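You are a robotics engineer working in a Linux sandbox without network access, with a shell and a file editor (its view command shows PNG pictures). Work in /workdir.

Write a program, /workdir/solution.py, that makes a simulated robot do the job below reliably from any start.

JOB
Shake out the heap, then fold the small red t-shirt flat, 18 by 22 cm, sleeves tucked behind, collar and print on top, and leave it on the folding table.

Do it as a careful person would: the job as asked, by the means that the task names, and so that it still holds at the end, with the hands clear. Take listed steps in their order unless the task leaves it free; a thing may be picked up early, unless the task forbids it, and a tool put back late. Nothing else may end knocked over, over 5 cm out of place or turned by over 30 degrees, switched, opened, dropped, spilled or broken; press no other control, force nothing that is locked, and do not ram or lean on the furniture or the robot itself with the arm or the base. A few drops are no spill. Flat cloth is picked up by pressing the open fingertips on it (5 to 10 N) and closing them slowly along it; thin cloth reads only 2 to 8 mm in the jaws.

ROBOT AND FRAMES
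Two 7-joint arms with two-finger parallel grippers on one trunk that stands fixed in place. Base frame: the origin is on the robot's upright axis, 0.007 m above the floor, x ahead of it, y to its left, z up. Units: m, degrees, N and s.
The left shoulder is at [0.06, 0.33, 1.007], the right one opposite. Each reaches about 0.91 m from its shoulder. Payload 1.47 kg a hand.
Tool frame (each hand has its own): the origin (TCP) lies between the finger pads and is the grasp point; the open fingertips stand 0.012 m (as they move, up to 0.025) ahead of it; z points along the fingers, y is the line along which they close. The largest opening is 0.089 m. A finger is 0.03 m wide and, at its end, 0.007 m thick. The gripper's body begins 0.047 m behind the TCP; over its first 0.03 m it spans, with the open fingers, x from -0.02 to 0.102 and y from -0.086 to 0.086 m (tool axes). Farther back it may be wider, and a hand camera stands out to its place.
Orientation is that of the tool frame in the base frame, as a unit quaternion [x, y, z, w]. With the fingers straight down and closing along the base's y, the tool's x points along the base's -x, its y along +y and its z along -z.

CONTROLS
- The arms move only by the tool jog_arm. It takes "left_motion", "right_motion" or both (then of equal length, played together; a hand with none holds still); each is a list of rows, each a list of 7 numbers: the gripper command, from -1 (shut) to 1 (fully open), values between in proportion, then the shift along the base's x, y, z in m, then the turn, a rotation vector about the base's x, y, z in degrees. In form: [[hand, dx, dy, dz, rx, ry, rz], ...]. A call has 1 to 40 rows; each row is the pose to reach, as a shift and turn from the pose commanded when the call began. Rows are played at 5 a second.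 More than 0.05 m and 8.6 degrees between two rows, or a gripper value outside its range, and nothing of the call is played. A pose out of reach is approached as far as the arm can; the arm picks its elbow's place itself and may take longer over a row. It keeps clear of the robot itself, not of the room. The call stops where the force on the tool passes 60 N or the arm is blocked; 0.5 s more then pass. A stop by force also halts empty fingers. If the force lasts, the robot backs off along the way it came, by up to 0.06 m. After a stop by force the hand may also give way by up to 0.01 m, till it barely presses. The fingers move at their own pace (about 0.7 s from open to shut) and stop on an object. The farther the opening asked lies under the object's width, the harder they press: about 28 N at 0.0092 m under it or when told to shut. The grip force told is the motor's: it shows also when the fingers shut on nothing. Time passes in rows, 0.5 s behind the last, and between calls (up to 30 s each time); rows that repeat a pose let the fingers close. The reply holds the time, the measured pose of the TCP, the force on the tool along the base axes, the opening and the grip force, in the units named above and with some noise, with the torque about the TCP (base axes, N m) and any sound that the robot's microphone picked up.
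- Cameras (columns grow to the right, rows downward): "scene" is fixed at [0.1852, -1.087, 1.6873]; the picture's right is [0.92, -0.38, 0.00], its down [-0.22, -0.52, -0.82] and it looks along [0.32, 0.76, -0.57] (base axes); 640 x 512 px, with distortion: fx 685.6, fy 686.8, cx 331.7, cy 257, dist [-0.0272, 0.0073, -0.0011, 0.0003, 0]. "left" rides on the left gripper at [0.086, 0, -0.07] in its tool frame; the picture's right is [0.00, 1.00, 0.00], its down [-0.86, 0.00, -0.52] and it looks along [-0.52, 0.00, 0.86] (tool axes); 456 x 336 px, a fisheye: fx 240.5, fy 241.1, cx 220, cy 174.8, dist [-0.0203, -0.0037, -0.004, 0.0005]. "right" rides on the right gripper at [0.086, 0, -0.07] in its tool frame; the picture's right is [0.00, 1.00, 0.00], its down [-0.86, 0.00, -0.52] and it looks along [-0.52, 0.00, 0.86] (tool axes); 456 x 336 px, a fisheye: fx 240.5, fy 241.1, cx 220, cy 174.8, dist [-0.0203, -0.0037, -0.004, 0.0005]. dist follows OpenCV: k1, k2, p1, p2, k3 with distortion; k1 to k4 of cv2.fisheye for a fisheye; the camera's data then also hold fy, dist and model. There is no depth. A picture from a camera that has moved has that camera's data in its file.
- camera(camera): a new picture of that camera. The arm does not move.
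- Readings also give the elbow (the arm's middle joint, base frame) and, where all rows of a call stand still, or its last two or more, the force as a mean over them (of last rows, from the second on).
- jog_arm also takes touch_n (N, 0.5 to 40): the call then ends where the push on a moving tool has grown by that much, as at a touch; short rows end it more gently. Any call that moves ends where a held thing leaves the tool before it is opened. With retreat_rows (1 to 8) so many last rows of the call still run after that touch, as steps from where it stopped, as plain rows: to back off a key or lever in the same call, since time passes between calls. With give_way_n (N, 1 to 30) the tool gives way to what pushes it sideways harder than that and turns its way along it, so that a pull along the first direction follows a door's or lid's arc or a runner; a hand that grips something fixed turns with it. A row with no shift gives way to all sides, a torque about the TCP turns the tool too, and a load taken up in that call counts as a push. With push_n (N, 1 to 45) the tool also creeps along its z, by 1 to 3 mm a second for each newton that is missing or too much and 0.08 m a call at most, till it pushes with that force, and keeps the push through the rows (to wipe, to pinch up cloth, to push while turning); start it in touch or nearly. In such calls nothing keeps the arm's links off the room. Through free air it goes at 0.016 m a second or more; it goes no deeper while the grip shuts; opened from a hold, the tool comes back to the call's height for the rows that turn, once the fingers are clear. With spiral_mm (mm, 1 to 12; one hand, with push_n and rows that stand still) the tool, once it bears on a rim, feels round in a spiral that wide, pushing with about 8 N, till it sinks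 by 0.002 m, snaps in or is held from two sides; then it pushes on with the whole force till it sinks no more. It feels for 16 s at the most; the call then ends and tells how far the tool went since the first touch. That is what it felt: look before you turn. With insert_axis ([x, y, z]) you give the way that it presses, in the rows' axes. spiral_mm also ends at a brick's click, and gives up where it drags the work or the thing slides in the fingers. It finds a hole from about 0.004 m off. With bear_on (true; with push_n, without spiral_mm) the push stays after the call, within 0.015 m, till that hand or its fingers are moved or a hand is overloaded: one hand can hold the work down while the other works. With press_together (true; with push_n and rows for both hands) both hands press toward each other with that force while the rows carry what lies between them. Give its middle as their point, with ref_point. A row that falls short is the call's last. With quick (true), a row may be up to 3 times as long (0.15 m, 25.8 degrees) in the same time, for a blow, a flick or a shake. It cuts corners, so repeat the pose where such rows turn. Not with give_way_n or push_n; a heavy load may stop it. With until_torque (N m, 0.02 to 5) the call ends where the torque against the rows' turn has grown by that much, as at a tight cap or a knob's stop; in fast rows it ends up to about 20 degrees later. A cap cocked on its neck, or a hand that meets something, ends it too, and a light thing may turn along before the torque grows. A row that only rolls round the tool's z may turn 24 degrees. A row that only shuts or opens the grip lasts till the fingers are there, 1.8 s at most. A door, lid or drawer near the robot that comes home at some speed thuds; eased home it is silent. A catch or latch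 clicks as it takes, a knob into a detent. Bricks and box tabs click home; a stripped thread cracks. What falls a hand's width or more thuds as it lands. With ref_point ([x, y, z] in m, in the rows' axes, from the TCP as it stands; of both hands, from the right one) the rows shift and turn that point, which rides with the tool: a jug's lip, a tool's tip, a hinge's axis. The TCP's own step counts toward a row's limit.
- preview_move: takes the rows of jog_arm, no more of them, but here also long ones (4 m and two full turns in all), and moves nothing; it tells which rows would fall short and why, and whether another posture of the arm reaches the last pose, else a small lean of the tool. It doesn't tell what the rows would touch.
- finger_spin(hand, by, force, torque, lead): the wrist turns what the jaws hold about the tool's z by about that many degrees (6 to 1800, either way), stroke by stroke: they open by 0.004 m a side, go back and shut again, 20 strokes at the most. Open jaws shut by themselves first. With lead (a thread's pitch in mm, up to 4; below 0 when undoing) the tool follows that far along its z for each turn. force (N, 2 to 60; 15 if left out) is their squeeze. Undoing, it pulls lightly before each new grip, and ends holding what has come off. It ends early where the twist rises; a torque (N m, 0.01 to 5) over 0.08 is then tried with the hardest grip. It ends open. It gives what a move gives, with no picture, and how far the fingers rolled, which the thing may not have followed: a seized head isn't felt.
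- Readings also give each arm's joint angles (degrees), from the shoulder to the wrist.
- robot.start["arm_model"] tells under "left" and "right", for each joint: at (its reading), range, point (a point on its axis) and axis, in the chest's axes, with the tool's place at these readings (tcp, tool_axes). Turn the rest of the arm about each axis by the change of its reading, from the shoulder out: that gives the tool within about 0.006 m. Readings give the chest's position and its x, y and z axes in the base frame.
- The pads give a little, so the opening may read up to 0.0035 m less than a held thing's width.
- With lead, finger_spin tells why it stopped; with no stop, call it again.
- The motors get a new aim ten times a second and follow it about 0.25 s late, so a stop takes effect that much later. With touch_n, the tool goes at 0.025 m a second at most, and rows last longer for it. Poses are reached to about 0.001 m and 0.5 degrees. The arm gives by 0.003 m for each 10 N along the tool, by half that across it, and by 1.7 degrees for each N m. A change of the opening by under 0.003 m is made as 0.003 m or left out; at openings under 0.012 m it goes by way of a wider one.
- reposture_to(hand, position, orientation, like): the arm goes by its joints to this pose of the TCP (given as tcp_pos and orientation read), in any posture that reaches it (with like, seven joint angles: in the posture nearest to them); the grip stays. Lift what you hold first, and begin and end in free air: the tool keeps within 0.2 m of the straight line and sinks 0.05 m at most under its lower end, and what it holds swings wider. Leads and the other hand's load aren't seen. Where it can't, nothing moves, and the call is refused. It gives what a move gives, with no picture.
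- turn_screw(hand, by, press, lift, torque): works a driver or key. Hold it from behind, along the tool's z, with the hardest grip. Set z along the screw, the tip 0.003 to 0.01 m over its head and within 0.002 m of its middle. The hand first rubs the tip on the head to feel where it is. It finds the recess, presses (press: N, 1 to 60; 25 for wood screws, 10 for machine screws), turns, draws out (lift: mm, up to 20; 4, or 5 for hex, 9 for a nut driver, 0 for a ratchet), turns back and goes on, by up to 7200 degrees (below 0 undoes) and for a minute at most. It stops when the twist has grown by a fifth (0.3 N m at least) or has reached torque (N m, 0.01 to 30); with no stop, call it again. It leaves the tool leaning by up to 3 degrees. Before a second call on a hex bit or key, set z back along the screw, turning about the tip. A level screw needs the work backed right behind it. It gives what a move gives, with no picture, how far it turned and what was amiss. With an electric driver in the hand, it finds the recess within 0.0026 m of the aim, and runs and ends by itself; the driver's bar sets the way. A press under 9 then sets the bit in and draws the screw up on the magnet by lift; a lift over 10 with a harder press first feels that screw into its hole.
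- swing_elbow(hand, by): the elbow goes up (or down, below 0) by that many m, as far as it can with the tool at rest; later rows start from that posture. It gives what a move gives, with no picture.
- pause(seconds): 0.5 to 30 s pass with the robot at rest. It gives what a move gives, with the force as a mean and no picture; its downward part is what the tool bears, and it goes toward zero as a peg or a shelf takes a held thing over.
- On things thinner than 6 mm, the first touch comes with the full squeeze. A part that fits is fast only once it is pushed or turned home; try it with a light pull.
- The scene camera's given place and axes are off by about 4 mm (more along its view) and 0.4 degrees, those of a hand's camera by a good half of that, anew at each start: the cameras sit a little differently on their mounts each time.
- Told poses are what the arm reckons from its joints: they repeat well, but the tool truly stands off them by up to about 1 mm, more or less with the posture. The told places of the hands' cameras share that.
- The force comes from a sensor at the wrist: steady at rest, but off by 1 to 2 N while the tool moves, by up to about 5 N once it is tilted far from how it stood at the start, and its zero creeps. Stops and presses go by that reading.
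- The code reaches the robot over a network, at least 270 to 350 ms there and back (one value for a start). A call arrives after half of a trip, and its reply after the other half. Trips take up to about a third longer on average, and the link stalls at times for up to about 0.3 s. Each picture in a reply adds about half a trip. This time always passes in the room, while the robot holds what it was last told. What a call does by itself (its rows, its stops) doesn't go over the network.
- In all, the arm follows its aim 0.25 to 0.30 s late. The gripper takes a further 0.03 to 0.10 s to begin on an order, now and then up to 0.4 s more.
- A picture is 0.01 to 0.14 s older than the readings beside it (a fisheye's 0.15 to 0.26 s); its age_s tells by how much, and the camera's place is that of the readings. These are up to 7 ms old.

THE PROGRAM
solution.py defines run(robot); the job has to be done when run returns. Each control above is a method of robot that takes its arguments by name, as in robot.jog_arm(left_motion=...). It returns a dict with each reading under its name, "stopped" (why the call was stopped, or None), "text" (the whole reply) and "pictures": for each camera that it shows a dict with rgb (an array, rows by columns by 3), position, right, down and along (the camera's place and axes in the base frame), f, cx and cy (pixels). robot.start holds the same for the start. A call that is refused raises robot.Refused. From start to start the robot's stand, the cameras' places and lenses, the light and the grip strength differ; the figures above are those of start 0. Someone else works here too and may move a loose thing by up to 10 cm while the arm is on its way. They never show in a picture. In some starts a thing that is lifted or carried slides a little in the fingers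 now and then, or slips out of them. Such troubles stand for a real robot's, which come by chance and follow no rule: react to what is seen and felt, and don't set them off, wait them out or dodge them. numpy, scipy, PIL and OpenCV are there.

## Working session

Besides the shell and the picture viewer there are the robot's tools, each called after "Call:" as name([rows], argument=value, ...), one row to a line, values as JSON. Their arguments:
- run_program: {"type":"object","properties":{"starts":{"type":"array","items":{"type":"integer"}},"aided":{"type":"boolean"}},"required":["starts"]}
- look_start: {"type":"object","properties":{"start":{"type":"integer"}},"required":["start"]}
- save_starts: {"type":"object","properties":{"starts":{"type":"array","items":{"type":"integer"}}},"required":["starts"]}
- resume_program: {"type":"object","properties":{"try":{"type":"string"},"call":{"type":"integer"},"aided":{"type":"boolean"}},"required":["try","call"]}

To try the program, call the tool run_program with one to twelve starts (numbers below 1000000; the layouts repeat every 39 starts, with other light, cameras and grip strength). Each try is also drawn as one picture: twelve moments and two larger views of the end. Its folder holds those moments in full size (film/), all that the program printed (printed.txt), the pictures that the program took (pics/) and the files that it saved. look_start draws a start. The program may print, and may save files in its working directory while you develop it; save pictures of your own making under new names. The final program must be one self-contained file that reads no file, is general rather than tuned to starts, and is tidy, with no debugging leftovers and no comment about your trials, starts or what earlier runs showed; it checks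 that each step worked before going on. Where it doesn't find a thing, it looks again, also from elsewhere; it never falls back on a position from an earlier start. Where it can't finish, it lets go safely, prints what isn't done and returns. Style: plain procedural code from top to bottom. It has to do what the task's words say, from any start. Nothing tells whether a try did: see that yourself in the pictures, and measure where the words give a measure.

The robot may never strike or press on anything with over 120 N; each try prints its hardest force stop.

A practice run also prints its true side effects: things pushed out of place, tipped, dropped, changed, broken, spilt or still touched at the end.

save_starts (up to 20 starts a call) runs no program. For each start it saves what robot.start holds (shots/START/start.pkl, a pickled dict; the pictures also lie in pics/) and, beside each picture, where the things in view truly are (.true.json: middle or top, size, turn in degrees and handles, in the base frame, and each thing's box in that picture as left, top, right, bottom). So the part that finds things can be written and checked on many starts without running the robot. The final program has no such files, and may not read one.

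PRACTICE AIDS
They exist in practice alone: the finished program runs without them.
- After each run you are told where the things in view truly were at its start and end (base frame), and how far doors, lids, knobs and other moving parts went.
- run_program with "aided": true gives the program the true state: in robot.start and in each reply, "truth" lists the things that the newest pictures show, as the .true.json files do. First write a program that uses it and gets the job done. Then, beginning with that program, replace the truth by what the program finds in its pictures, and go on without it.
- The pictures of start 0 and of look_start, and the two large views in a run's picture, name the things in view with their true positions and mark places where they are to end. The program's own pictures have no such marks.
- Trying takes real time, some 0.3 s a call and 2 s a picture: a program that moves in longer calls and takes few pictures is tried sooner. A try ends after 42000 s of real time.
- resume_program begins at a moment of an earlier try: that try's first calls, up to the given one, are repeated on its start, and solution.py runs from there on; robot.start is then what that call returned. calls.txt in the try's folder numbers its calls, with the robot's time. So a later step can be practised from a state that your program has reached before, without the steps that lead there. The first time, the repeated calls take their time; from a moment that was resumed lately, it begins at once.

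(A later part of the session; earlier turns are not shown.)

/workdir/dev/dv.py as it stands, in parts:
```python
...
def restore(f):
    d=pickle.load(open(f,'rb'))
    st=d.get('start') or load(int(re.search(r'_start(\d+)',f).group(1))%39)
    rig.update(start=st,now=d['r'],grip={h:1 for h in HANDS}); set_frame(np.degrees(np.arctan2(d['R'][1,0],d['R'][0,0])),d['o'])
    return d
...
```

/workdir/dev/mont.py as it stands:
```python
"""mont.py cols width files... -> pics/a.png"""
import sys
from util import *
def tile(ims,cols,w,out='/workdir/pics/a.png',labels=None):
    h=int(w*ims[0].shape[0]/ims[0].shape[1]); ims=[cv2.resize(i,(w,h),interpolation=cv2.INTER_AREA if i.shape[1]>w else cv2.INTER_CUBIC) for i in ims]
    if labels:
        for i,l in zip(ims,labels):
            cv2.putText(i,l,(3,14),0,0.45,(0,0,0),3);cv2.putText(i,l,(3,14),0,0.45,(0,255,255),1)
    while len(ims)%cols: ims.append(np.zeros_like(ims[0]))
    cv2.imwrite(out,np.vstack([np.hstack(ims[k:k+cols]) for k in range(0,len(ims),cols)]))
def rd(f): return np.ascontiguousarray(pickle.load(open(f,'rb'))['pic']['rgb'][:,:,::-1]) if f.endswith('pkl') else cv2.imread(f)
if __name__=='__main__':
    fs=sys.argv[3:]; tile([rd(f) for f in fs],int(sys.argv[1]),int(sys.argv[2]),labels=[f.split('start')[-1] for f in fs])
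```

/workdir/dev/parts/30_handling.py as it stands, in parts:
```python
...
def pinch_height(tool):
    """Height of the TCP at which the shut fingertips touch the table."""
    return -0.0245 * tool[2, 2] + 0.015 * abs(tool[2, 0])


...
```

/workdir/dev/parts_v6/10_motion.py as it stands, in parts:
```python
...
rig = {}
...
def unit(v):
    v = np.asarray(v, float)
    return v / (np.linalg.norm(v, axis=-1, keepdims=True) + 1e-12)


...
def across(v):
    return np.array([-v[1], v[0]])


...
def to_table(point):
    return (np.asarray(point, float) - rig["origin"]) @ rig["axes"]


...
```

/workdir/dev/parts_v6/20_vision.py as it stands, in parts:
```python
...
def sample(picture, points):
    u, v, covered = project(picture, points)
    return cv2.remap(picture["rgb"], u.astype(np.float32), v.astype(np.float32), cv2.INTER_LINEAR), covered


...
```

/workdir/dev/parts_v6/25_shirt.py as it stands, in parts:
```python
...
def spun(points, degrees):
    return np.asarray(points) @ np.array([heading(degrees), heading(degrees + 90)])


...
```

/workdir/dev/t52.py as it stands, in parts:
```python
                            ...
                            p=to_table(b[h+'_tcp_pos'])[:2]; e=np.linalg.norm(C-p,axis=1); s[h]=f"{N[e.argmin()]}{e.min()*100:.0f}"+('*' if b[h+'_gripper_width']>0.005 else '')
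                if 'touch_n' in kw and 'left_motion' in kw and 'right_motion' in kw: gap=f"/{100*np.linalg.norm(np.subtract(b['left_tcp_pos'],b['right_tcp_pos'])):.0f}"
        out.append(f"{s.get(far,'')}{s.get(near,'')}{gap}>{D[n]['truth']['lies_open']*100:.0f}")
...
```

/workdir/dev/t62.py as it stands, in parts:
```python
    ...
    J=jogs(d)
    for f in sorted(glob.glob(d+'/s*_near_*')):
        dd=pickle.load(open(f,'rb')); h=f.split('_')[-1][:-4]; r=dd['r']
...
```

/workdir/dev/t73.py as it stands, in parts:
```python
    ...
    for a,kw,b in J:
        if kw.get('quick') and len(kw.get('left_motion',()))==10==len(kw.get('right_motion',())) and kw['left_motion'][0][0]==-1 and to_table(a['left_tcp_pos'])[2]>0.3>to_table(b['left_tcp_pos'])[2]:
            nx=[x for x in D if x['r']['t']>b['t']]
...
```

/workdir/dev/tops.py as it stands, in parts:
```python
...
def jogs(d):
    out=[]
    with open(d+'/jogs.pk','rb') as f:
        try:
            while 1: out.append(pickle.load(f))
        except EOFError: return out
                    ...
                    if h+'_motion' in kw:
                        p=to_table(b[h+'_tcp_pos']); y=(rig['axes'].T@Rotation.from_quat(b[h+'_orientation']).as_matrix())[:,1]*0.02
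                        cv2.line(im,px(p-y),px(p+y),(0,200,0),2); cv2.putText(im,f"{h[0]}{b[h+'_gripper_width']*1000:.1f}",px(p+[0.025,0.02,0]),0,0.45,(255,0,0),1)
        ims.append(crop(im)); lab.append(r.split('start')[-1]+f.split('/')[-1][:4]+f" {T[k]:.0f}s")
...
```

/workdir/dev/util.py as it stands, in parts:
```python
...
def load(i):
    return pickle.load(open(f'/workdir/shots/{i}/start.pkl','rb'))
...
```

```bash
cd /workdir/dev; cat > t74.py <<'E'
"""close-ups of the pinches for the half fold"""
from dv import *
from tops import jogs
ims=[];lab=[]
for d in sys.argv[1:]:
    J=jogs(d); fs=sorted(glob.glob(d+'/s*_near_*')); D=[pickle.load(open(f,'rb')) for f in fs]
    for n,(a,kw,b) in enumerate(J):
        if 'push_n' in kw and 'left_motion' in kw and 'right_motion' in kw:
            K=[k for k in range(len(fs)) if b['t']-12<D[k]['r']['t']<b['t']][-2:]
            m=D[K[0]]['memo']
            if not m['lie'] or np.linalg.norm(np.subtract(b['left_tcp_pos'],b['right_tcp_pos']))>0.25: continue
            for k in K:
                h=fs[k].split('_')[-1][:-4]; restore(fs[k]); T=rig['axes'].T@Rotation.from_quat(b[h+'_orientation']).as_matrix(); p=to_table(b[h+'_tcp_pos'])+0.022*T[:,2]
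                g=np.linspace(.06,-.06,240); P=p[:2]+spun(np.stack(np.meshgrid(g,g,indexing='ij'),-1),m['lie']['angle'])
                im=np.ascontiguousarray(sample(D[k]['pic'],np.dstack([P,np.full(P.shape[:2],0.008)])@rig['axes'].T+rig['origin'])[0][...,::-1]); im=(255*(im/255)**0.65).astype('u1')
                y=unit(spun(T[:2,1],-m['lie']['angle'])); w=a[h+'_gripper_width']/2
                for s in(1,-1): cv2.polylines(im,[np.array([(120-(s*y*u+across(y)*v)*2000)[::-1] for u,v in((w,-.015),(w,.015),(w+.007,.015),(w+.007,-.015))],'i4')],True,(0,200,0),1)
                ims.append(im); lab.append(f"{d.split('start')[-1]}{h[0]} w{1000*b[h+'_gripper_width']:.1f}>{1000*J[n+1][2][h+'_gripper_width']:.1f} t{np.degrees(np.arccos(-T[2,2])):.0f} z{1000*(to_table(b[h+'_tcp_pos'])[2]-pinch_height(T)):.0f} f{b[h+'_wrist_force'][2]:.0f}")
tile(ims,8,230,labels=lab)
E
python3 t74.py ../runs/024_start{23,24,27,32,31,25,30,51,28}
```

```text
Traceback (most recent call last):
  File "/workdir/dev/t74.py", line 10, in <module>
    m=D[K[0]]['memo']
        ~^^^
IndexError: list index out of range
```

View /workdir/pics/a.png

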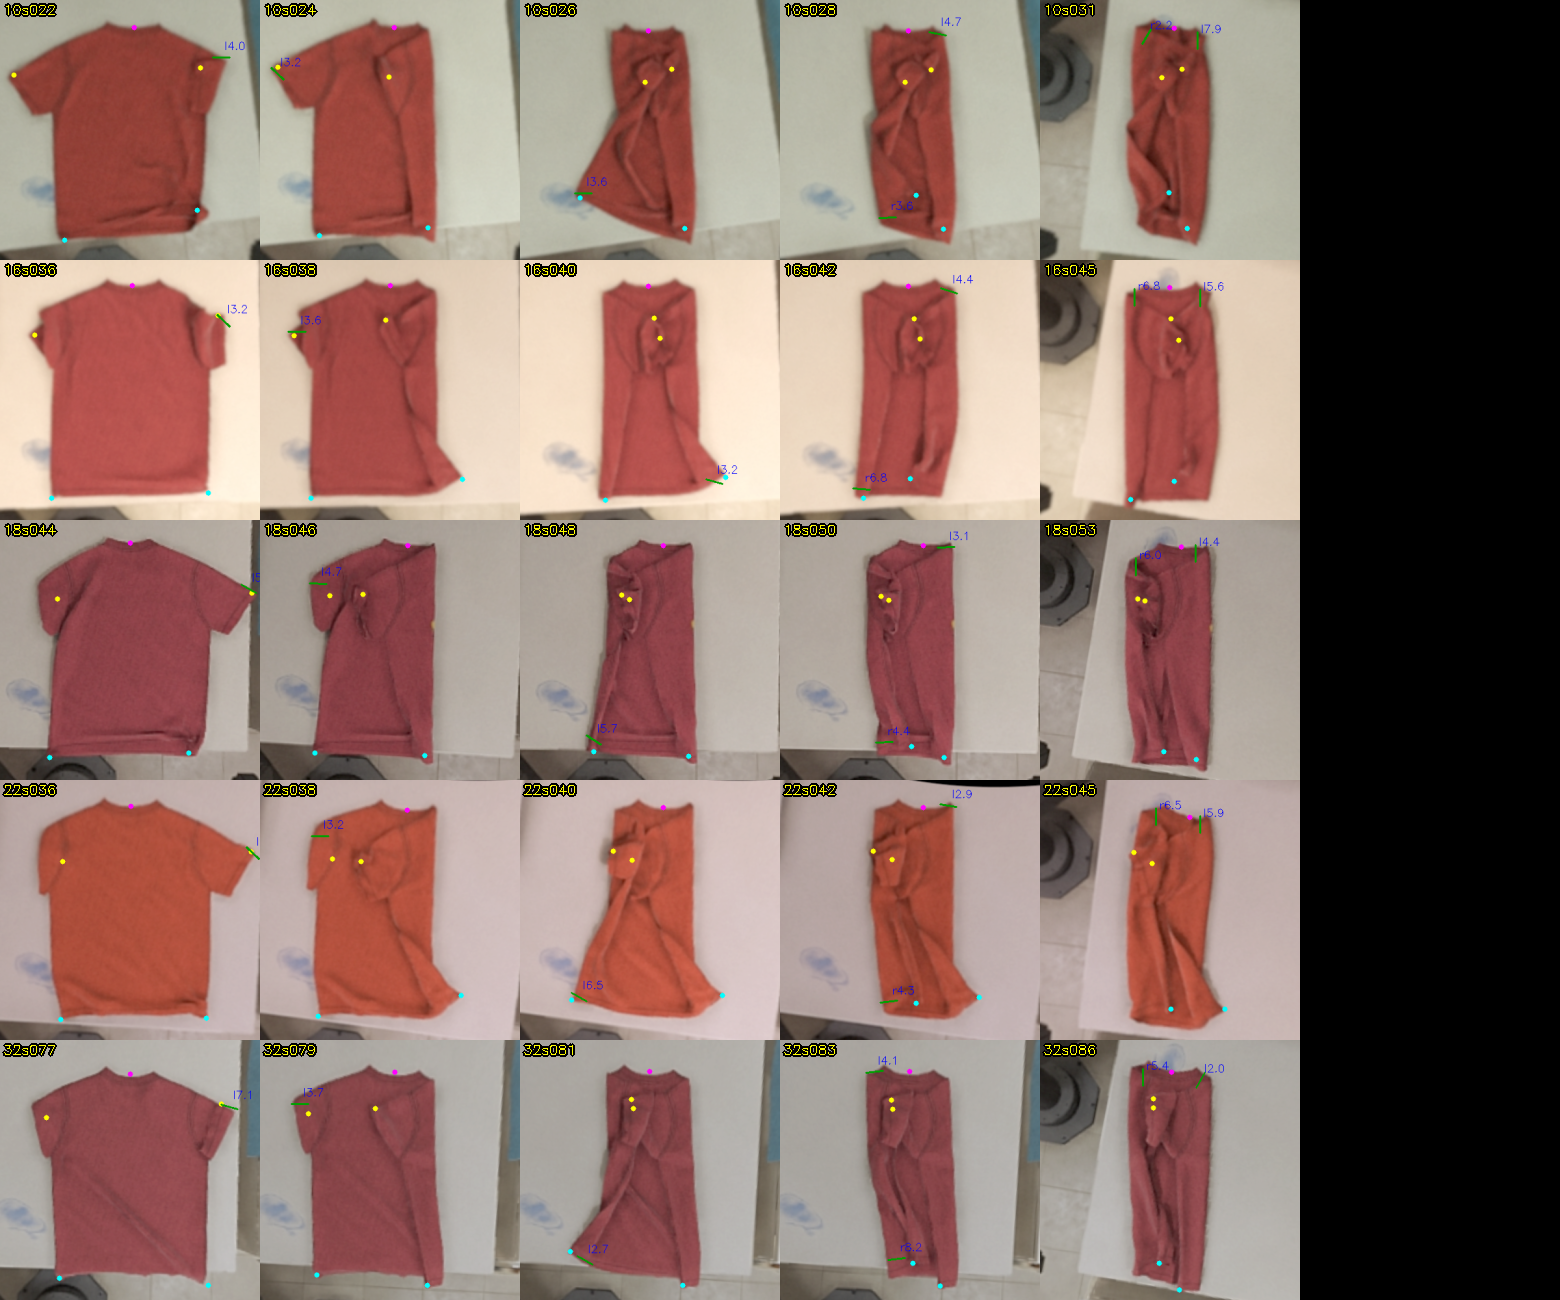

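```bash
cd /workdir/dev; sed -i "s/if b\['t'\]-12<D/if D/" t74.py; python3 t74.py ../runs/024_start{23,24,27,32,31,25,30,51,28} && echo ok
```

```text
ok
```

View /workdir/pics/a.png

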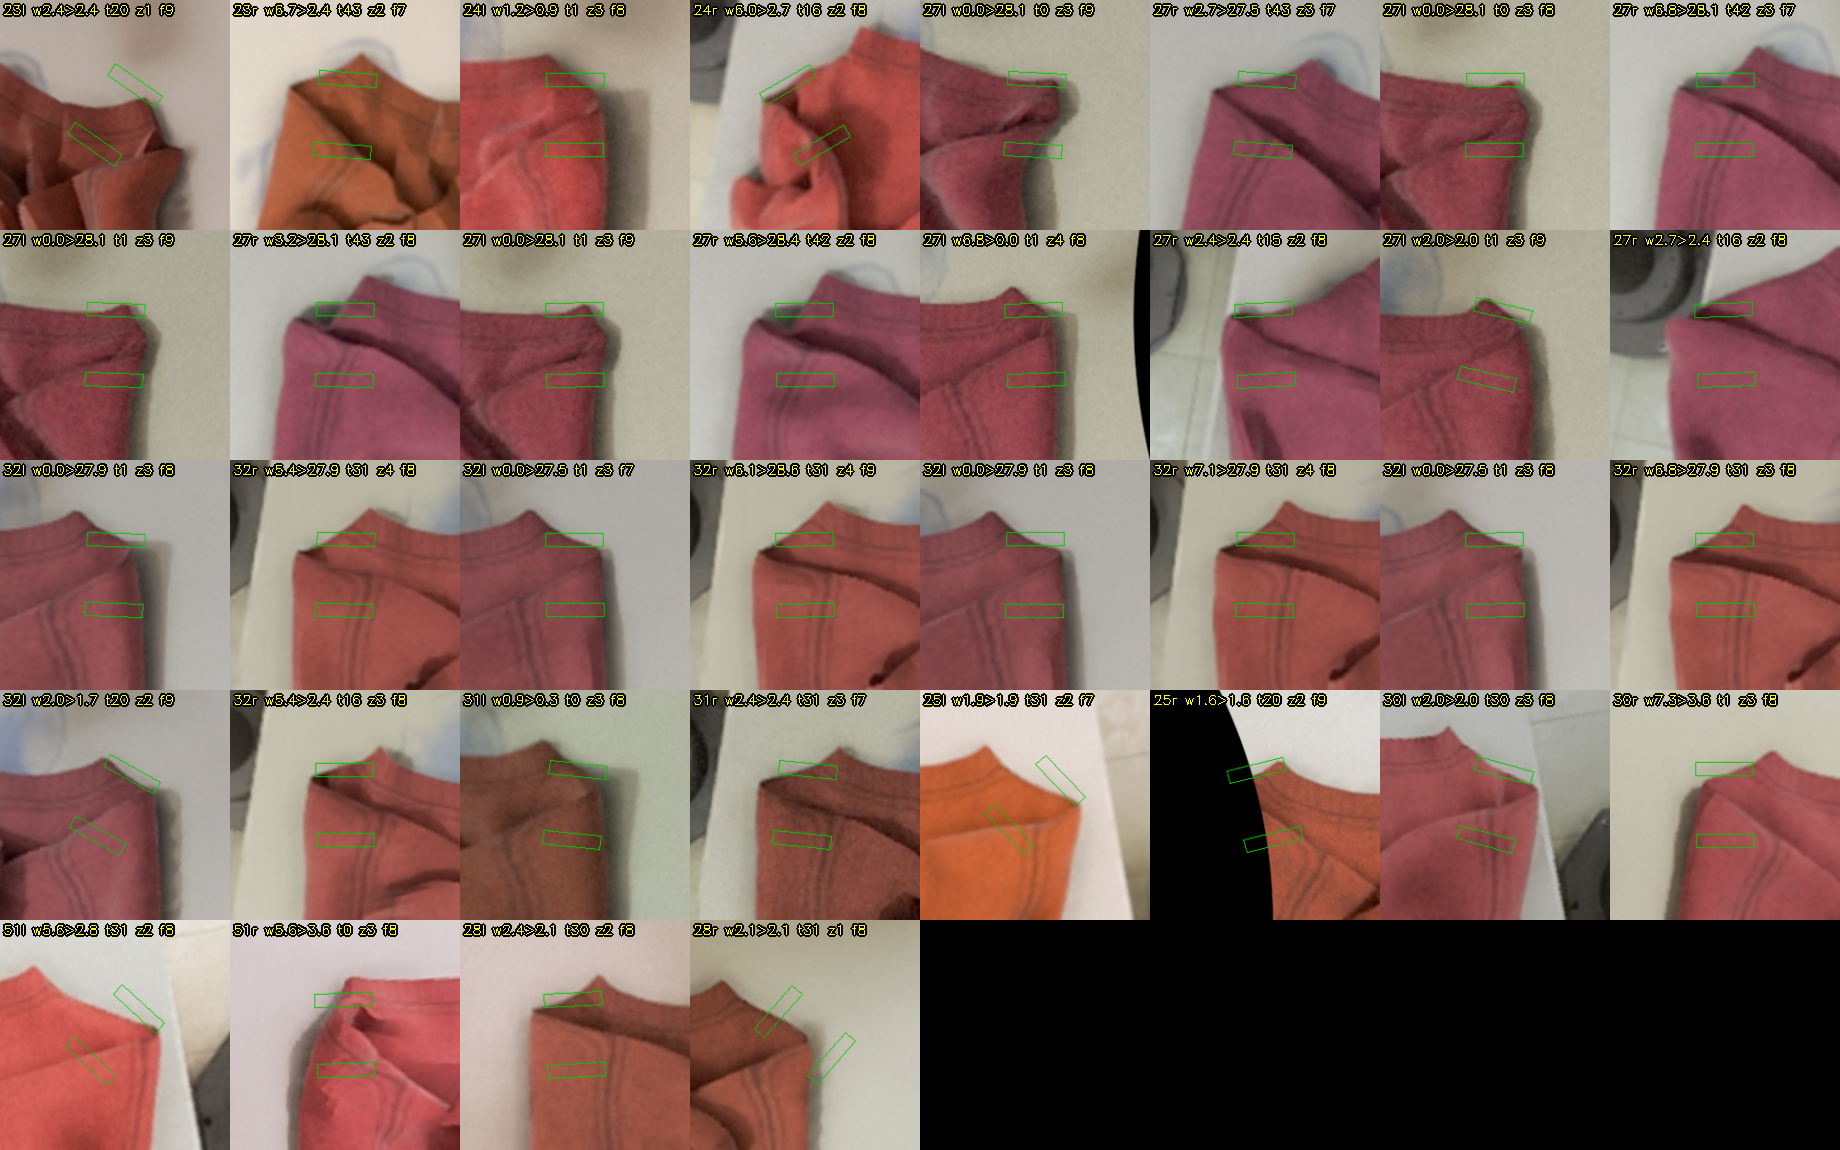

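```bash
cd /workdir/dev/parts; wc -l *; cat 10_motion.py 30_handling.py
```

```text
  364 10_motion.py
  164 20_vision.py
   88 22_table.py
  116 25_shirt.py
  256 30_handling.py
  367 40_shaking.py
  220 50_folding.py
   83 60_main.py
 1658 total
import itertools

import cv2
import numpy as np
from scipy import ndimage
from scipy.spatial import cKDTree
from scipy.spatial.transform import Rotation

HANDS = ("left", "right")
OTHER = {"left": "right", "right": "left"}
SIDE = {"left": 1.0, "right": -1.0}
UP = np.array([0.0, 0.0, 1.0])

# All work is planned in the table's frame: z up from its top, x toward the wall, y to the left.
FRONT, BACK, RIGHT, LEFT = -0.197, 0.40, -0.348, 0.64
FURNITURE = np.array([
    [[FRONT, -1.5, -1.0], [1.0, 1.0, 0.0]],        # table and washer
    [[0.07, 0.205, 0.0], [1.0, 1.0, 0.35]],        # towel warmer
    [[0.025, 0.23, 0.13], [0.08, 0.26, 0.27]],     # its handle
    [[0.19, -1.5, 0.51], [1.0, 0.06, 1.0]],        # shelf with its load
    [[0.27, -1.5, 0.42], [1.0, 0.0, 0.52]],        # shelf brackets
    [[0.33, 0.06, 0.0], [1.0, 0.25, 0.25]],        # plug and cord
    [[0.40, -1.5, -1.0], [1.0, 1.0, 2.0]],         # back wall
    [[-2.0, 0.645, -1.0], [1.0, 1.0, 2.0]],        # side wall
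    [[-0.72, 0.595, 0.05], [-0.15, 0.7, 0.44]],    # towel rail
])
WRIST_REACH = 0.632
HAND_CAMERA = np.array([0.086, 0.0, -0.07])
SHUT, WIDE = -1.0, 1.0
BRISK = {"step": 0.09, "swing": 20.0}
FASTEST = {"step": 0.149, "swing": 25.5}

rig = {}


# ---------------------------------------------------------------- geometry

def unit(v):
    v = np.asarray(v, float)
    return v / (np.linalg.norm(v, axis=-1, keepdims=True) + 1e-12)


def heading(degrees):
    return np.array([np.cos(np.radians(degrees)), np.sin(np.radians(degrees))])


def bearing(v):
    return np.degrees(np.arctan2(v[1], v[0]))


def wrap(degrees):
    return (degrees + 180) % 360 - 180


def across(v):
    return np.array([-v[1], v[0]])


def at(xy, z):
    return np.array([xy[0], xy[1], z])


def turn(vector):
    """Rotation matrix of a rotation vector in radians."""
    return cv2.Rodrigues(np.asarray(vector, float))[0]


def turn_between(start, end):
    return cv2.Rodrigues(end @ start.T)[0].ravel()


def fingers_down(yaw, tilt=0.0):
    """Tool axes with the camera on the side `yaw` and the fingertips swung that way by `tilt`."""
    return turn(np.radians(yaw) * UP) @ turn([0, -np.radians(tilt), 0]) @ np.diag([1.0, -1.0, -1.0])


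def to_table(point):
    return (np.asarray(point, float) - rig["origin"]) @ rig["axes"]


def set_frame(yaw, origin):
    """Fix the table's frame and express the arm model in it."""
    rig["yaw"], rig["axes"], rig["origin"] = yaw, turn(np.radians(yaw) * UP), np.asarray(origin, float)
    start = rig["start"]
    chest, chest_axes = np.array(start["chest position"]), np.array(start["chest axes"])
    spin = chest_axes @ rig["axes"]
    for hand in HANDS:
        model = start["arm_model"][hand]
        rig[hand] = {
            "at": np.array(model["at"]),
            "range": np.array(model["range"]),
            "point": to_table(chest + np.array(model["point"]) @ chest_axes),
            "axis": unit(np.array(model["axis"]) @ spin),
            "tcp": to_table(chest + np.array(model["tcp"]) @ chest_axes),
            "tool": Rotation.from_matrix((np.array(model["tool_axes"]) @ spin).T).as_matrix(),
        }
    rig["room"] = FURNITURE.copy()
    rig["room"][-1, 0, 1] = max(FURNITURE[-1, 0, 1], shoulder("left")[1] + 0.149)  # the upright arm clears the rail


# ---------------------------------------------------------------- arm model

def shoulder(hand):
    return rig[hand]["point"][0]


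def arm_pose(hand, joints):
    """TCP, tool axes, joint points and joint axes at these joint angles."""
    arm = rig[hand]
    spin, shift = np.eye(3), np.zeros(3)
    points, axes = np.empty((7, 3)), np.empty((7, 3))
    for i, angle in enumerate(np.radians(joints - arm["at"])):
        points[i], axes[i] = spin @ arm["point"][i] + shift, spin @ arm["axis"][i]
        spin = spin @ turn(arm["axis"][i] * angle)
        shift = points[i] - spin @ arm["point"][i]
    return spin @ arm["tcp"] + shift, spin @ arm["tool"], points, axes


def whirl(joints):
    """Grows as the shoulder nears the posture in which it would spin round."""
    return abs(joints[2]) - 1.2 * abs(joints[1])


def follow(hand, joints, point, tool, spare=0):
    """Joint angles after a short step to a pose, or None where the arm can't take it."""
    low, high = rig[hand]["range"].T + np.array([[1], [-1]]) * (2 + 12 * spare)
    low[2], high[2], high[3], low[5] = (-70, 70, 148, 0) if spare else (-85, 85, 158, -10)
    low, high, before = np.minimum(low, joints - 0.5), np.maximum(high, joints + 0.5), joints
    joints = joints * np.resize([0.993, 1], 7)  # the controller lets the rolling joints relax
    for _ in range(14):
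        tcp, now, points, axes = arm_pose(hand, joints)
        error = np.concatenate([point - tcp, 0.3 * turn_between(now, tool)])
        if error @ error < 0.001 ** 2:
            calm = whirl(joints) < max(55 - 10 * spare, whirl(before)) and np.abs(joints - before)[:4].max() < 45
            return joints if calm and np.all((joints > low) & (joints < high)) else None
        jacobian = np.vstack([np.cross(axes, tcp - points).T, 0.3 * axes.T])
        step = np.degrees(jacobian.T @ np.linalg.solve(jacobian @ jacobian.T + 1e-4 * np.eye(6), error))
        joints = joints + step * min(1, 7 / np.abs(step).max())
    return None


def gripper_balls(tcp, tool):
    """Spheres (x, y, z, radius) that enclose a gripper's body and its camera."""
    body = np.array([[0, 0, -0.25, 0.05], [0, 0, -0.18, 0.05], [0, 0, -0.115, 0.055], [0, 0.05, -0.07, 0.032],
                     [0, -0.05, -0.07, 0.032], [0.095, 0, -0.08, 0.025]])
    return np.column_stack([tcp + body[:, :3] @ tool.T, body[:, 3]])


def arm_balls(hand, joints):
    """Spheres that enclose an arm with its gripper."""
    tcp, tool, points, axes = arm_pose(hand, joints)
    side, root, elbow, wrist = SIDE[hand], points[0], points[3], points[4]
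    upper, fore = points[2] - root, side * axes[4]
    centres = [root - 0.11 * UP, root, root - 0.07 * side * axes[1], root + 0.4 * upper - 0.04 * side * axes[1],
               root + 0.7 * upper, elbow, elbow + 0.08 * side * axes[3], wrist + 0.27 * fore + 0.04 * side * axes[3],
               wrist + 0.18 * fore, wrist + 0.09 * fore, wrist, wrist - 0.06 * side * axes[5]]
    radii = [0.06, 0.06, 0.055, 0.07, 0.055, 0.055, 0.05, 0.065, 0.045, 0.055, 0.045, 0.045]
    return np.vstack([np.column_stack([centres, radii]), gripper_balls(tcp, tool)])


def room_gap(balls):
    centres = balls[:, None, :3]
    outside = np.maximum(np.maximum(rig["room"][:, 0] - centres, centres - rig["room"][:, 1]), 0)
    return (np.linalg.norm(outside, axis=2) - balls[:, 3:]).min()


def arms_gap(one, two):
    return (np.linalg.norm(one[:, None, :3] - two[:, :3], axis=2) - one[:, 3:] - two[:, 3]).min()


def wrist_span(hand, point, tool):
    """How far from its shoulder the wrist has to be for this pose."""
    back = shoulder(hand) - point + 0.247 * tool[:, 2]
    along = back @ tool[:, 2]
    return np.hypot(along, np.sqrt(max(back @ back - along ** 2, 0)) - 0.076)


def leaned(hand, point, tool):
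    """The tool axes, swung away from the shoulder just as far as it takes to reach the point."""
    axis = unit(np.cross(point - shoulder(hand), UP))
    for angle in np.radians(np.arange(0, 86, 1.5)):
        swung = turn(axis * angle) @ tool
        if wrist_span(hand, point, swung) <= WRIST_REACH:
            break
    return swung


def outward(hand, point):
    return bearing(point[:2] - shoulder(hand)[:2])


def relaxed(hand, point, yaw=None):
    """Tool axes for carrying cloth: fingers down, swung out when far from the shoulder and in when near."""
    tool = fingers_down(outward(hand, point) if yaw is None else yaw)
    lean = np.interp(wrist_span(hand, point, tool), [0.15, 0.3, 0.42, 0.9], [-30, 0, 0, 70])
    return turn(np.radians(lean) * unit(np.cross(point - shoulder(hand), UP))) @ tool


# ---------------------------------------------------------------- motion

def grip_for(opening):
    return opening / 0.0445 - 1


def note(reply):
    rig["now"] = {**rig["now"], **reply}
    return reply


def tcp_of(hand):
    return to_table(rig["now"][hand + "_tcp_pos"])


def tool_of(hand):
    return rig["axes"].T @ Rotation.from_quat(rig["now"][hand + "_orientation"]).as_matrix()


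def force_of(hand):
    return np.array(rig["now"][hand + "_wrist_force"]) @ rig["axes"]


def posture():
    """Both arms as they stand: the state from which a motion is planned."""
    return {hand: {"point": tcp_of(hand), "tool": tool_of(hand), "grip": rig["grip"][hand],
                   "joints": np.array(rig["now"][hand + "_joint angles"])} for hand in HANDS}


def plan(ways, begin=None, step=0.045, swing=8.0, margin=0.012):
    """Rows along waypoints (point, tool, grip[, least rows]) per hand; None if out of reach or too tight.

    From a state marked "spare", which the arms will only roughly have, wider margins are kept."""
    state = dict(begin or posture())
    spare = state.get("spare", 0)
    balls = {hand: arm_balls(hand, state[hand]["joints"]) for hand in HANDS}
    room = {hand: min(margin + 0.006 * spare, room_gap(balls[hand]) - 0.002) for hand in ways}
    between = min(margin + 0.005 * spare, arms_gap(balls["left"], balls["right"]) - 0.002)
    rows = []
    for goals in zip(*ways.values()):
        before, legs, count = dict(state), {}, 1
        for hand, (point, tool, grip, *least) in zip(ways, goals):
            shift = np.zeros(3) if point is None else point - before[hand]["point"]
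            tool = before[hand]["tool"] if tool is None else tool
            if point is not None:
                tool = leaned(hand, point, tool)
            spin = turn_between(before[hand]["tool"], tool)
            legs[hand] = shift, spin, 0.0 if grip is None else grip - before[hand]["grip"]
            count = max(count, np.linalg.norm(shift) / step, np.degrees(np.linalg.norm(spin)) / swing, *least)
        count = int(np.ceil(count))
        for share in np.arange(1, count + 1) / count:
            for hand, (shift, spin, squeeze) in legs.items():
                point, tool = before[hand]["point"] + share * shift, turn(share * spin) @ before[hand]["tool"]
                joints = follow(hand, state[hand]["joints"], point, tool, spare)
                if joints is None:
                    rig["why"] = hand, "reach", point
                    return None
                balls[hand] = arm_balls(hand, joints)
                if room_gap(balls[hand]) < room[hand]:
                    rig["why"] = hand, "room", point
                    return None
                state[hand] = {"point": point, "tool": tool, "joints": joints,
                               "grip": before[hand]["grip"] + share * squeeze}
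            if arms_gap(balls["left"], balls["right"]) < between:
                rig["why"] = "arms", point
                return None
            rows.append({**state, "moving": tuple(ways)})
    return rows


def play(rows, **options):
    """Send planned rows, forty a call; the last reply tells whether they were stopped."""
    hands = [hand for hand in HANDS if any(hand in row["moving"] for row in rows)]
    origin = posture()
    for done in range(0, len(rows), 40):
        batch = rows[done:done + 40]
        motions = {hand + "_motion": [
            [float(np.clip(row[hand]["grip"], SHUT, WIDE)),
             *(rig["axes"] @ (row[hand]["point"] - origin[hand]["point"])).tolist(),
             *np.degrees(rig["axes"] @ turn_between(origin[hand]["tool"], row[hand]["tool"])).tolist()]
            for row in batch] for hand in hands}
        reply = note(rig["robot"].jog_arm(**motions, **options))
        origin = batch[-1]
        for hand in hands:
            rig["grip"][hand] = origin[hand]["grip"]
        if reply["stopped"]:
            break
    return reply


def together(*steps):
    """Waypoints per hand from steps that give one waypoint for each hand."""
    return {hand: [step[hand] for step in steps] for hand in steps[0]}


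def chain(stages, begin=None, **pace):
    """Rows of several plans played one after the other; None if one of them fails."""
    rows = []
    for ways in stages:
        more = plan(ways, rows[-1] if rows else begin, **pace)
        if more is None:
            return None
        rows += more
    return rows


def route(goals, begin=None, detours=0):
    """Brisk rows that take empty hands to their goals, at once or by turns: straight, over an arch or by a detour."""
    begin = begin or posture()
    for attempt in range(2 + detours):
        ways = {hand: [goal] for hand, goal in goals.items()}
        for hand in goals if attempt else ():
            middle = at((begin[hand]["point"] + goals[hand][0]) / 2, 0.34)
            if middle[0] > -0.15:
                middle[1] = min(middle[1], 0.0)
            if attempt > 1:
                middle = begin[hand]["point"] + rig["luck"].uniform([-0.25, -0.25, -0.05], [0.1, 0.2, 0.2])
            for either in (OTHER[hand], hand):
                away = middle[:2] - shoulder(either)[:2]
                middle = at(middle[:2] + unit(away) * max(0.0, 0.3 - np.linalg.norm(away)), max(middle[2], 0.14))
            ways[hand].insert(0, (middle, relaxed(hand, middle), None))
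        singly = [{hand: way} for hand, way in ways.items()]
        for stages in [[ways], singly, singly[::-1]][:2 * len(ways) - 1]:
            rows = chain(stages, begin, **BRISK)
            if rows:
                return rows
    return None


def first(options):
    return next(filter(None, options), None)


def plain_posture(hand, point, tool):
    """Joint angles that reach a pose with the arm's rolling joints at ease; None if there are none."""
    joints = np.array([0, 0, 0, 90, 0, 90, 0.0])
    joints[0] = wrap(outward(hand, point) - outward(hand, arm_pose(hand, joints)[0])) * rig[hand]["axis"][0, 2]
    tcp, axes = arm_pose(hand, joints)[:2]
    for share in (0.25, 0.5, 0.75, 1):
        if joints is not None:
            joints = follow(hand, joints, tcp + share * (point - tcp), turn(share * turn_between(axes, tool)) @ axes)
    return joints


def clear_by_joints(hand, goal):
    """Whether the arm keeps off the room and the other arm while its joints turn evenly to these angles."""
    state = posture()
    other = arm_balls(OTHER[hand], state[OTHER[hand]]["joints"])
    gaps = [min(room_gap(balls), arms_gap(balls, other))
            for balls in (arm_balls(hand, joints) for joints in np.linspace(state[hand]["joints"], goal, 20))]
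    return min(gaps) > min(0.02, gaps[0] - 0.002)


def unwind(hand, point, tool):
    """Go to a pose by the joints, ending in or near the arm's plain posture; tells whether that could be done."""
    plain, joints = plain_posture(hand, point, tool), posture()[hand]["joints"]
    for share in () if plain is None else (0, 0.3, 0.5):
        goal = follow(hand, plain + share * (joints - plain), point, tool)
        if goal is not None and clear_by_joints(hand, goal):
            pose = {"position": (rig["axes"] @ point + rig["origin"]).tolist(),
                    "orientation": Rotation.from_matrix(rig["axes"] @ tool).as_quat().tolist()}
            try:
                return not note(rig["robot"].reposture_to(hand=hand, like=goal.tolist(), **pose))["stopped"]
            except rig["robot"].Refused:
                break
    return False


# ---------------------------------------------------------------- looking and pinching

SAFELY_ON = np.array([FRONT, RIGHT]) + 0.016


class Hindered(Exception):
    """A step could not be carried out; the shirt has to be looked at again."""


class Spoilt(Hindered):
    """The fold came out wrong; the shirt has to be shaken out again."""


def perform(rows, what, **options):
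    if not rows:
        raise Hindered("found no safe way to " + what)
    if play(rows, **options)["stopped"] and "touch_n" not in options:
        raise Hindered("was stopped trying to " + what)


def parking_poses(hand):
    toward = outward(hand, np.array([0.0, -0.1]))
    for aside, radius in itertools.product((30, 15, 0, -15), (0.32, 0.4)):
        point = at(shoulder(hand)[:2] + radius * heading(toward + SIDE[hand] * aside), 0.24)
        yield point, fingers_down(outward(hand, point)), WIDE


def lookout_poses(hand, nearest, y):
    """Poses from which the hand's camera sees the table from x = `nearest` on, past its own fingers."""
    for x, z in itertools.product(np.arange(0.0, -0.3, -0.04), (0.66, 0.62, 0.56)):
        tool = fingers_down(0, 39 - np.degrees(np.arctan2(x - nearest, z)))
        point = np.array([x, y, z]) - tool @ HAND_CAMERA
        if wrist_span(hand, point, tool) < WRIST_REACH - 0.005:
            yield point, tool, WIDE


def picture_by(camera):
    return rig["robot"].camera(camera=camera)["pictures"][camera]


def photograph(camera):
    return top_view(camera, picture_by(camera))


def view_from(nearest, y):
    """Raise the near hand over the table and take its picture. The far arm parks, unless it holds the shirt."""
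    near, far = rig["near"], rig["far"]
    poses = {} if holds(far) else {far: list(parking_poses(far))}
    poses[near] = list(lookout_poses(near, nearest, y))
    rows = first(route(dict(zip(poses, some))) for some in itertools.product(*[each[:6] for each in poses.values()]))
    if rows:
        perform(rows + rows[-1:], "look at the table", quick=True)
    for hand, options in () if rows else poses.items():
        single = first(route({hand: pose}, detours=10) for pose in options)
        if single:
            perform(single + single[-1:], "look at the table", quick=True)
        elif not any(unwind(hand, point, tool) for point, tool, _ in options) and hand == near:
            raise Hindered("found no safe way to look at the table")
    view = photograph(near)
    for hand in poses:
        if abs(rig["now"][hand + "_joint angles"][2]) > (12 if rig["setbacks"] or hand == far else 28):
            any(unwind(hand, point, tool) for point, tool, _ in parking_poses(hand))
    return view


def look(y):
    """The table from above with the shirt marked; a second picture fills in what the first one misses."""
    view = view_from(FRONT - 0.03, np.clip(y + (0, 0, 0.15, -0.1)[rig["setbacks"] % 4], -0.17, 0.1))
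    shirt = shirt_cells(view)
    cut = morph(shirt, cv2.MORPH_DILATE, 0.004) & ~view["seen"] & ~UNDER_WARMER
    if holds(rig["far"]):
        cut &= np.linalg.norm(MAP - tcp_of(rig["far"])[:2], axis=-1) > 0.2
    if cut.sum() > 30:
        x, y = MAP[cut].mean(0)
        other = view_from(FRONT + (0.1 if x > 0.1 else -0.1), np.clip(y, -0.15, 0.12))
        view["tone"] = np.where(view["seen"][..., None], view["tone"], other["tone"])
        view["seen"] |= other["seen"]
        shirt = shirt_cells(view)
    if area_of(shirt) < 0.008:
        raise Hindered("could not find the shirt on the table")
    return {**view, "shirt": shirt}


def turn_camera_out(hand):
    """Roll the wrist to the middle of its range, which brings the camera to the far side of the hand."""
    joints = posture()[hand]["joints"]
    halfway = turn(-0.45 * np.radians(joints[6]) * arm_pose(hand, joints)[3][6]) @ tool_of(hand)
    ways = ([((point + tcp_of(hand)) / 2 + 0.04 * UP, halfway, None), (point + 0.08 * UP, tool, None)]
            for point, tool, _ in parking_poses(hand))
    perform(first(plan({hand: way}, margin=0.03, **BRISK) for way in ways), "turn the hand", quick=True)


def feel_table(pictures):
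    """Touch a bare place of the table with the near hand; gives the top's height in the base frame."""
    hand, cloth = rig["near"], np.any([cloth_cells(top_view(*picture)) for picture in pictures.items()], axis=0)
    places = sorted(itertools.product((0.0, 0.1), (-0.26, -0.15, 0.0)),
                    key=lambda place: (np.linalg.norm(MAP[cloth] - place, axis=1) < 0.15).sum())
    rows = first(route({hand: (at(place, 0.06), fingers_down(outward(hand, np.array(place))), grip_for(0.03))})
                 for place in places)
    perform(rows, "reach the table", quick=True)
    rows = plan({hand: [(at(tcp_of(hand), -0.005), None, None)]}, step=0.004, margin=-1)
    if not rows or not play(rows, touch_n=4)["stopped"]:
        raise Hindered("did not feel the table where it was seen")
    height = rig["origin"][2] + tcp_of(hand)[2] - pinch_height(tool_of(hand)) + 0.0003 * force_of(hand)[2]
    log("felt", height - ORG[2], force_of(hand))
    let_go([hand])
    return height


def find_table():
    """Fix the table's frame: roughly from the first pictures, then its height by touch and its edges from above."""
    robot, pictures = rig["robot"], rig["start"]["pictures"]
    for _ in range(3):
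        found = locate_table(list(pictures.values()), np.arange(0.76, 0.95, 0.01), TABLE_EDGES)
        if found:
            break
        back_and_up = [[WIDE, -0.02, 0, 0.04, 0, 0, 0]] * 2
        note(robot.jog_arm(left_motion=back_and_up, right_motion=back_and_up))
        pictures = {camera: picture_by(camera) for camera in pictures}
    else:
        raise Hindered("could not find the shirt and the table")
    set_frame(*found)
    rig["near"], rig["far"] = sorted(HANDS, key=lambda hand: np.linalg.norm(shoulder(hand)[:2] - [0, -0.05]))
    for hand in (rig["far"], rig["near"]):
        turn_camera_out(hand)
    height = feel_table(pictures)
    set_frame(rig["yaw"], at(rig["origin"], height))
    above = view_from(FRONT - 0.06, -0.07)["picture"]
    found = locate_table([above], np.array([height]), TABLE_EDGES[:2])
    if found and np.linalg.norm(found[1] - rig["origin"]) < 0.04:
        set_frame(*found)


def pinch_height(tool):
    """Height of the TCP at which the shut fingertips touch the table."""
    return -0.0245 * tool[2, 2] + 0.015 * abs(tool[2, 0])


def pinch_tools(hand, spot):
    """(cost, tool axes) of the ways to set both fingertips on the table at a spot, best first."""
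    options, point = [], at(spot["point"], 0.04)
    for aside, tilt in itertools.product(range(0, 360, 15), (0, 15, 30, 42, 52, 60, -20, -35)):
        yaw, askew = spot["closing"] + 90 + aside, abs(wrap(2 * aside)) / 2
        twist = abs(wrap(yaw - outward(hand, spot["point"])))
        tool = fingers_down(yaw, tilt)
        if askew > spot["leeway"] or twist > 130 or not 0.17 < wrist_span(hand, point, tool) < WRIST_REACH - 0.01:
            continue
        balls = gripper_balls(point, tool)
        forearm = balls[0] + np.outer([0.08, 0.16], [*-heading(outward(hand, balls[0])), 0.3, 0.1])
        if room_gap(np.vstack([balls, forearm])) > 0.02:
            options.append((20 * askew / spot["leeway"] + 0.7 * abs(tilt) + 0.003 * twist ** 2, tool))
    return sorted(options, key=lambda option: option[0])


def descent(spots, tools, begin, margin):
    return plan({hand: [(at(spot["point"], 0.085), tools[hand], grip_for(spot["opening"]), 2),
                        (at(spot["point"], pinch_height(tools[hand]) + 0.016), tools[hand], None, 2)]
                 for hand, spot in spots.items()}, begin, margin=margin, **BRISK)


def pinch_postures(hand, spot):
    """(cost, the arm's state, its spheres) of the ways in which an arm can stand at a spot."""
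    options, point = [], at(spot["point"], 0.035)
    for cost, tool in pinch_tools(hand, spot):
        joints = plain_posture(hand, point, tool)
        if joints is not None and room_gap(arm_balls(hand, joints)) > 0.01:
            options.append((cost, {"point": point, "tool": tool, "joints": joints, "grip": SHUT},
                            arm_balls(hand, joints)))
    return options


def approach(spots, goes_on, begin=None, tries=25):
    """Rows that bring each hand's camera over its spot, and the tool axes to pinch with.

    `goes_on` plans, from the arms' state at the pinch, what is to follow; that has to be possible too."""
    begin, failed = {**(begin or posture()), "spare": 1}, np.empty((0, len(spots), 3, 3))
    choices = itertools.product(*[pinch_postures(hand, spot) for hand, spot in spots.items()])
    for choice in sorted(choices, key=lambda choice: sum(option[0] for option in choice)):
        _, arms, balls = zip(*choice)
        tools = {hand: arm["tool"] for hand, arm in zip(spots, arms)}
        much_the_same = np.any(np.linalg.norm(failed - list(tools.values()), axis=(2, 3)).max(1) < 0.6)
        if much_the_same or len(balls) == 2 and arms_gap(*balls) < 0.018:
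            continue
        rows = goes_on({**begin, **dict(zip(spots, arms))}) and first(
            route({hand: (at(spots[hand]["point"] - share * (tool @ HAND_CAMERA)[:2], 0.125), tool, WIDE)
                   for hand, tool in tools.items()}, begin, detours) for share, detours in ((0.8, 0), (0.0, 2)))
        down = rows and descent(spots, tools, rows[-1], 0.012)
        if down and goes_on(down[-1]):
            return rows, tools
        failed = np.append(failed, [list(tools.values())], axis=0)
        if len(failed) >= tries:
            break
    return None


def holds(hand):
    return rig["grip"][hand] == SHUT and rig["now"][hand + "_gripper_width"] > 0.0008


def check_hold(hands):
    if not all(holds(hand) for hand in hands):
        raise Hindered("lost hold of the cloth")


def come_down(view, spots, way):
    """Check the spots from close above and lower the fingertips to them."""
    if not way:
        raise Hindered("found no safe way to reach the shirt")
    rows, tools = way
    perform(rows + 2 * rows[-1:], "reach the shirt", quick=True)
    tolerance = (0.3 if area_of(view["shirt"]) < 0.06 else 0.15) + 0.08 * rig["setbacks"]
    for hand, spot in spots.items():
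        close = photograph(hand)
        shift, wrong = tip_shift(close, spot["point"]) if holds(rig["near"]) else local_shift(view, close, spot["point"])
        if wrong > tolerance:
            raise Hindered("found the shirt moved")
        log("shift", shift, wrong)
        spot["point"] = np.maximum(spot["point"] + shift, SAFELY_ON)
    perform(descent(spots, tools, posture(), 0.002), "come down on the shirt", quick=True)


def pinch(view, spots, way):
    """Press the open fingertips on the spots and close them slowly along the cloth."""
    come_down(view, spots, way)
    closing = {hand: [(None, None, None, 5), (tcp_of(hand) + 0.001 * UP, None, SHUT, 5), (None, None, SHUT)]
               for hand in spots}
    perform(plan(closing, margin=-1), "pinch the cloth", push_n=8, insert_axis=[0, 0, -1])
    check_hold(spots)


def leaving_ways(hand, stroke):
    """Ways to open the fingers a little, stroke the freed edge flat and draw them up, best first."""
    point, tool, opened = tcp_of(hand), tool_of(hand), max(rig["grip"][hand], grip_for(0.028))
    homeward, ways = -at(heading(outward(hand, point)), 0), []
    styles = [(1, 0), (1, 15), (1, 30), (0.6, 20), (0.6, -10)] * bool(np.any(stroke)) + [(0, 0)]
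    for (share, swing), (back, rise) in itertools.product(styles, ((0, 0.11), (0.06, 0.09), (-0.04, 0.05))):
        swung = turn(np.radians(-swing) * at(across(unit(stroke)), 0)) @ tool
        over = point + share * at(stroke, 0.01) + 0.02 * (tool - swung)[:, 2]
        ways.append([(point + 0.001 * UP, None, opened, 2), (over, swung, None, 2),
                     (over + back * homeward + rise * UP, None, None)])
    return ways


def let_go(hands, strokes=None):
    """Release the cloth; `strokes` tells for each hand which way its edge has to fall."""
    ways = {hand: leaving_ways(hand, strokes[hand] if strokes else np.zeros(2)) for hand in hands}
    picks = sorted(itertools.product(*[range(len(some)) for some in ways.values()]), key=sum)
    rows = first(plan({hand: ways[hand][i] for hand, i in zip(hands, pick)}, margin=0.0) for pick in picks)
    if strokes: log("stroke", *[np.linalg.norm((rows[-3][hand]["point"] - tcp_of(hand))[:2]) for hand in hands if rows])
    if not rows:
        state = posture()
        rows = [{"moving": hands, **{hand: {**state[hand], "point": tcp_of(hand) + rise * UP, "grip": grip_for(0.03)}
                                     for hand in hands}} for rise in (0, 0, 0.02, 0.04)]
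    perform(rows, "let go")
```

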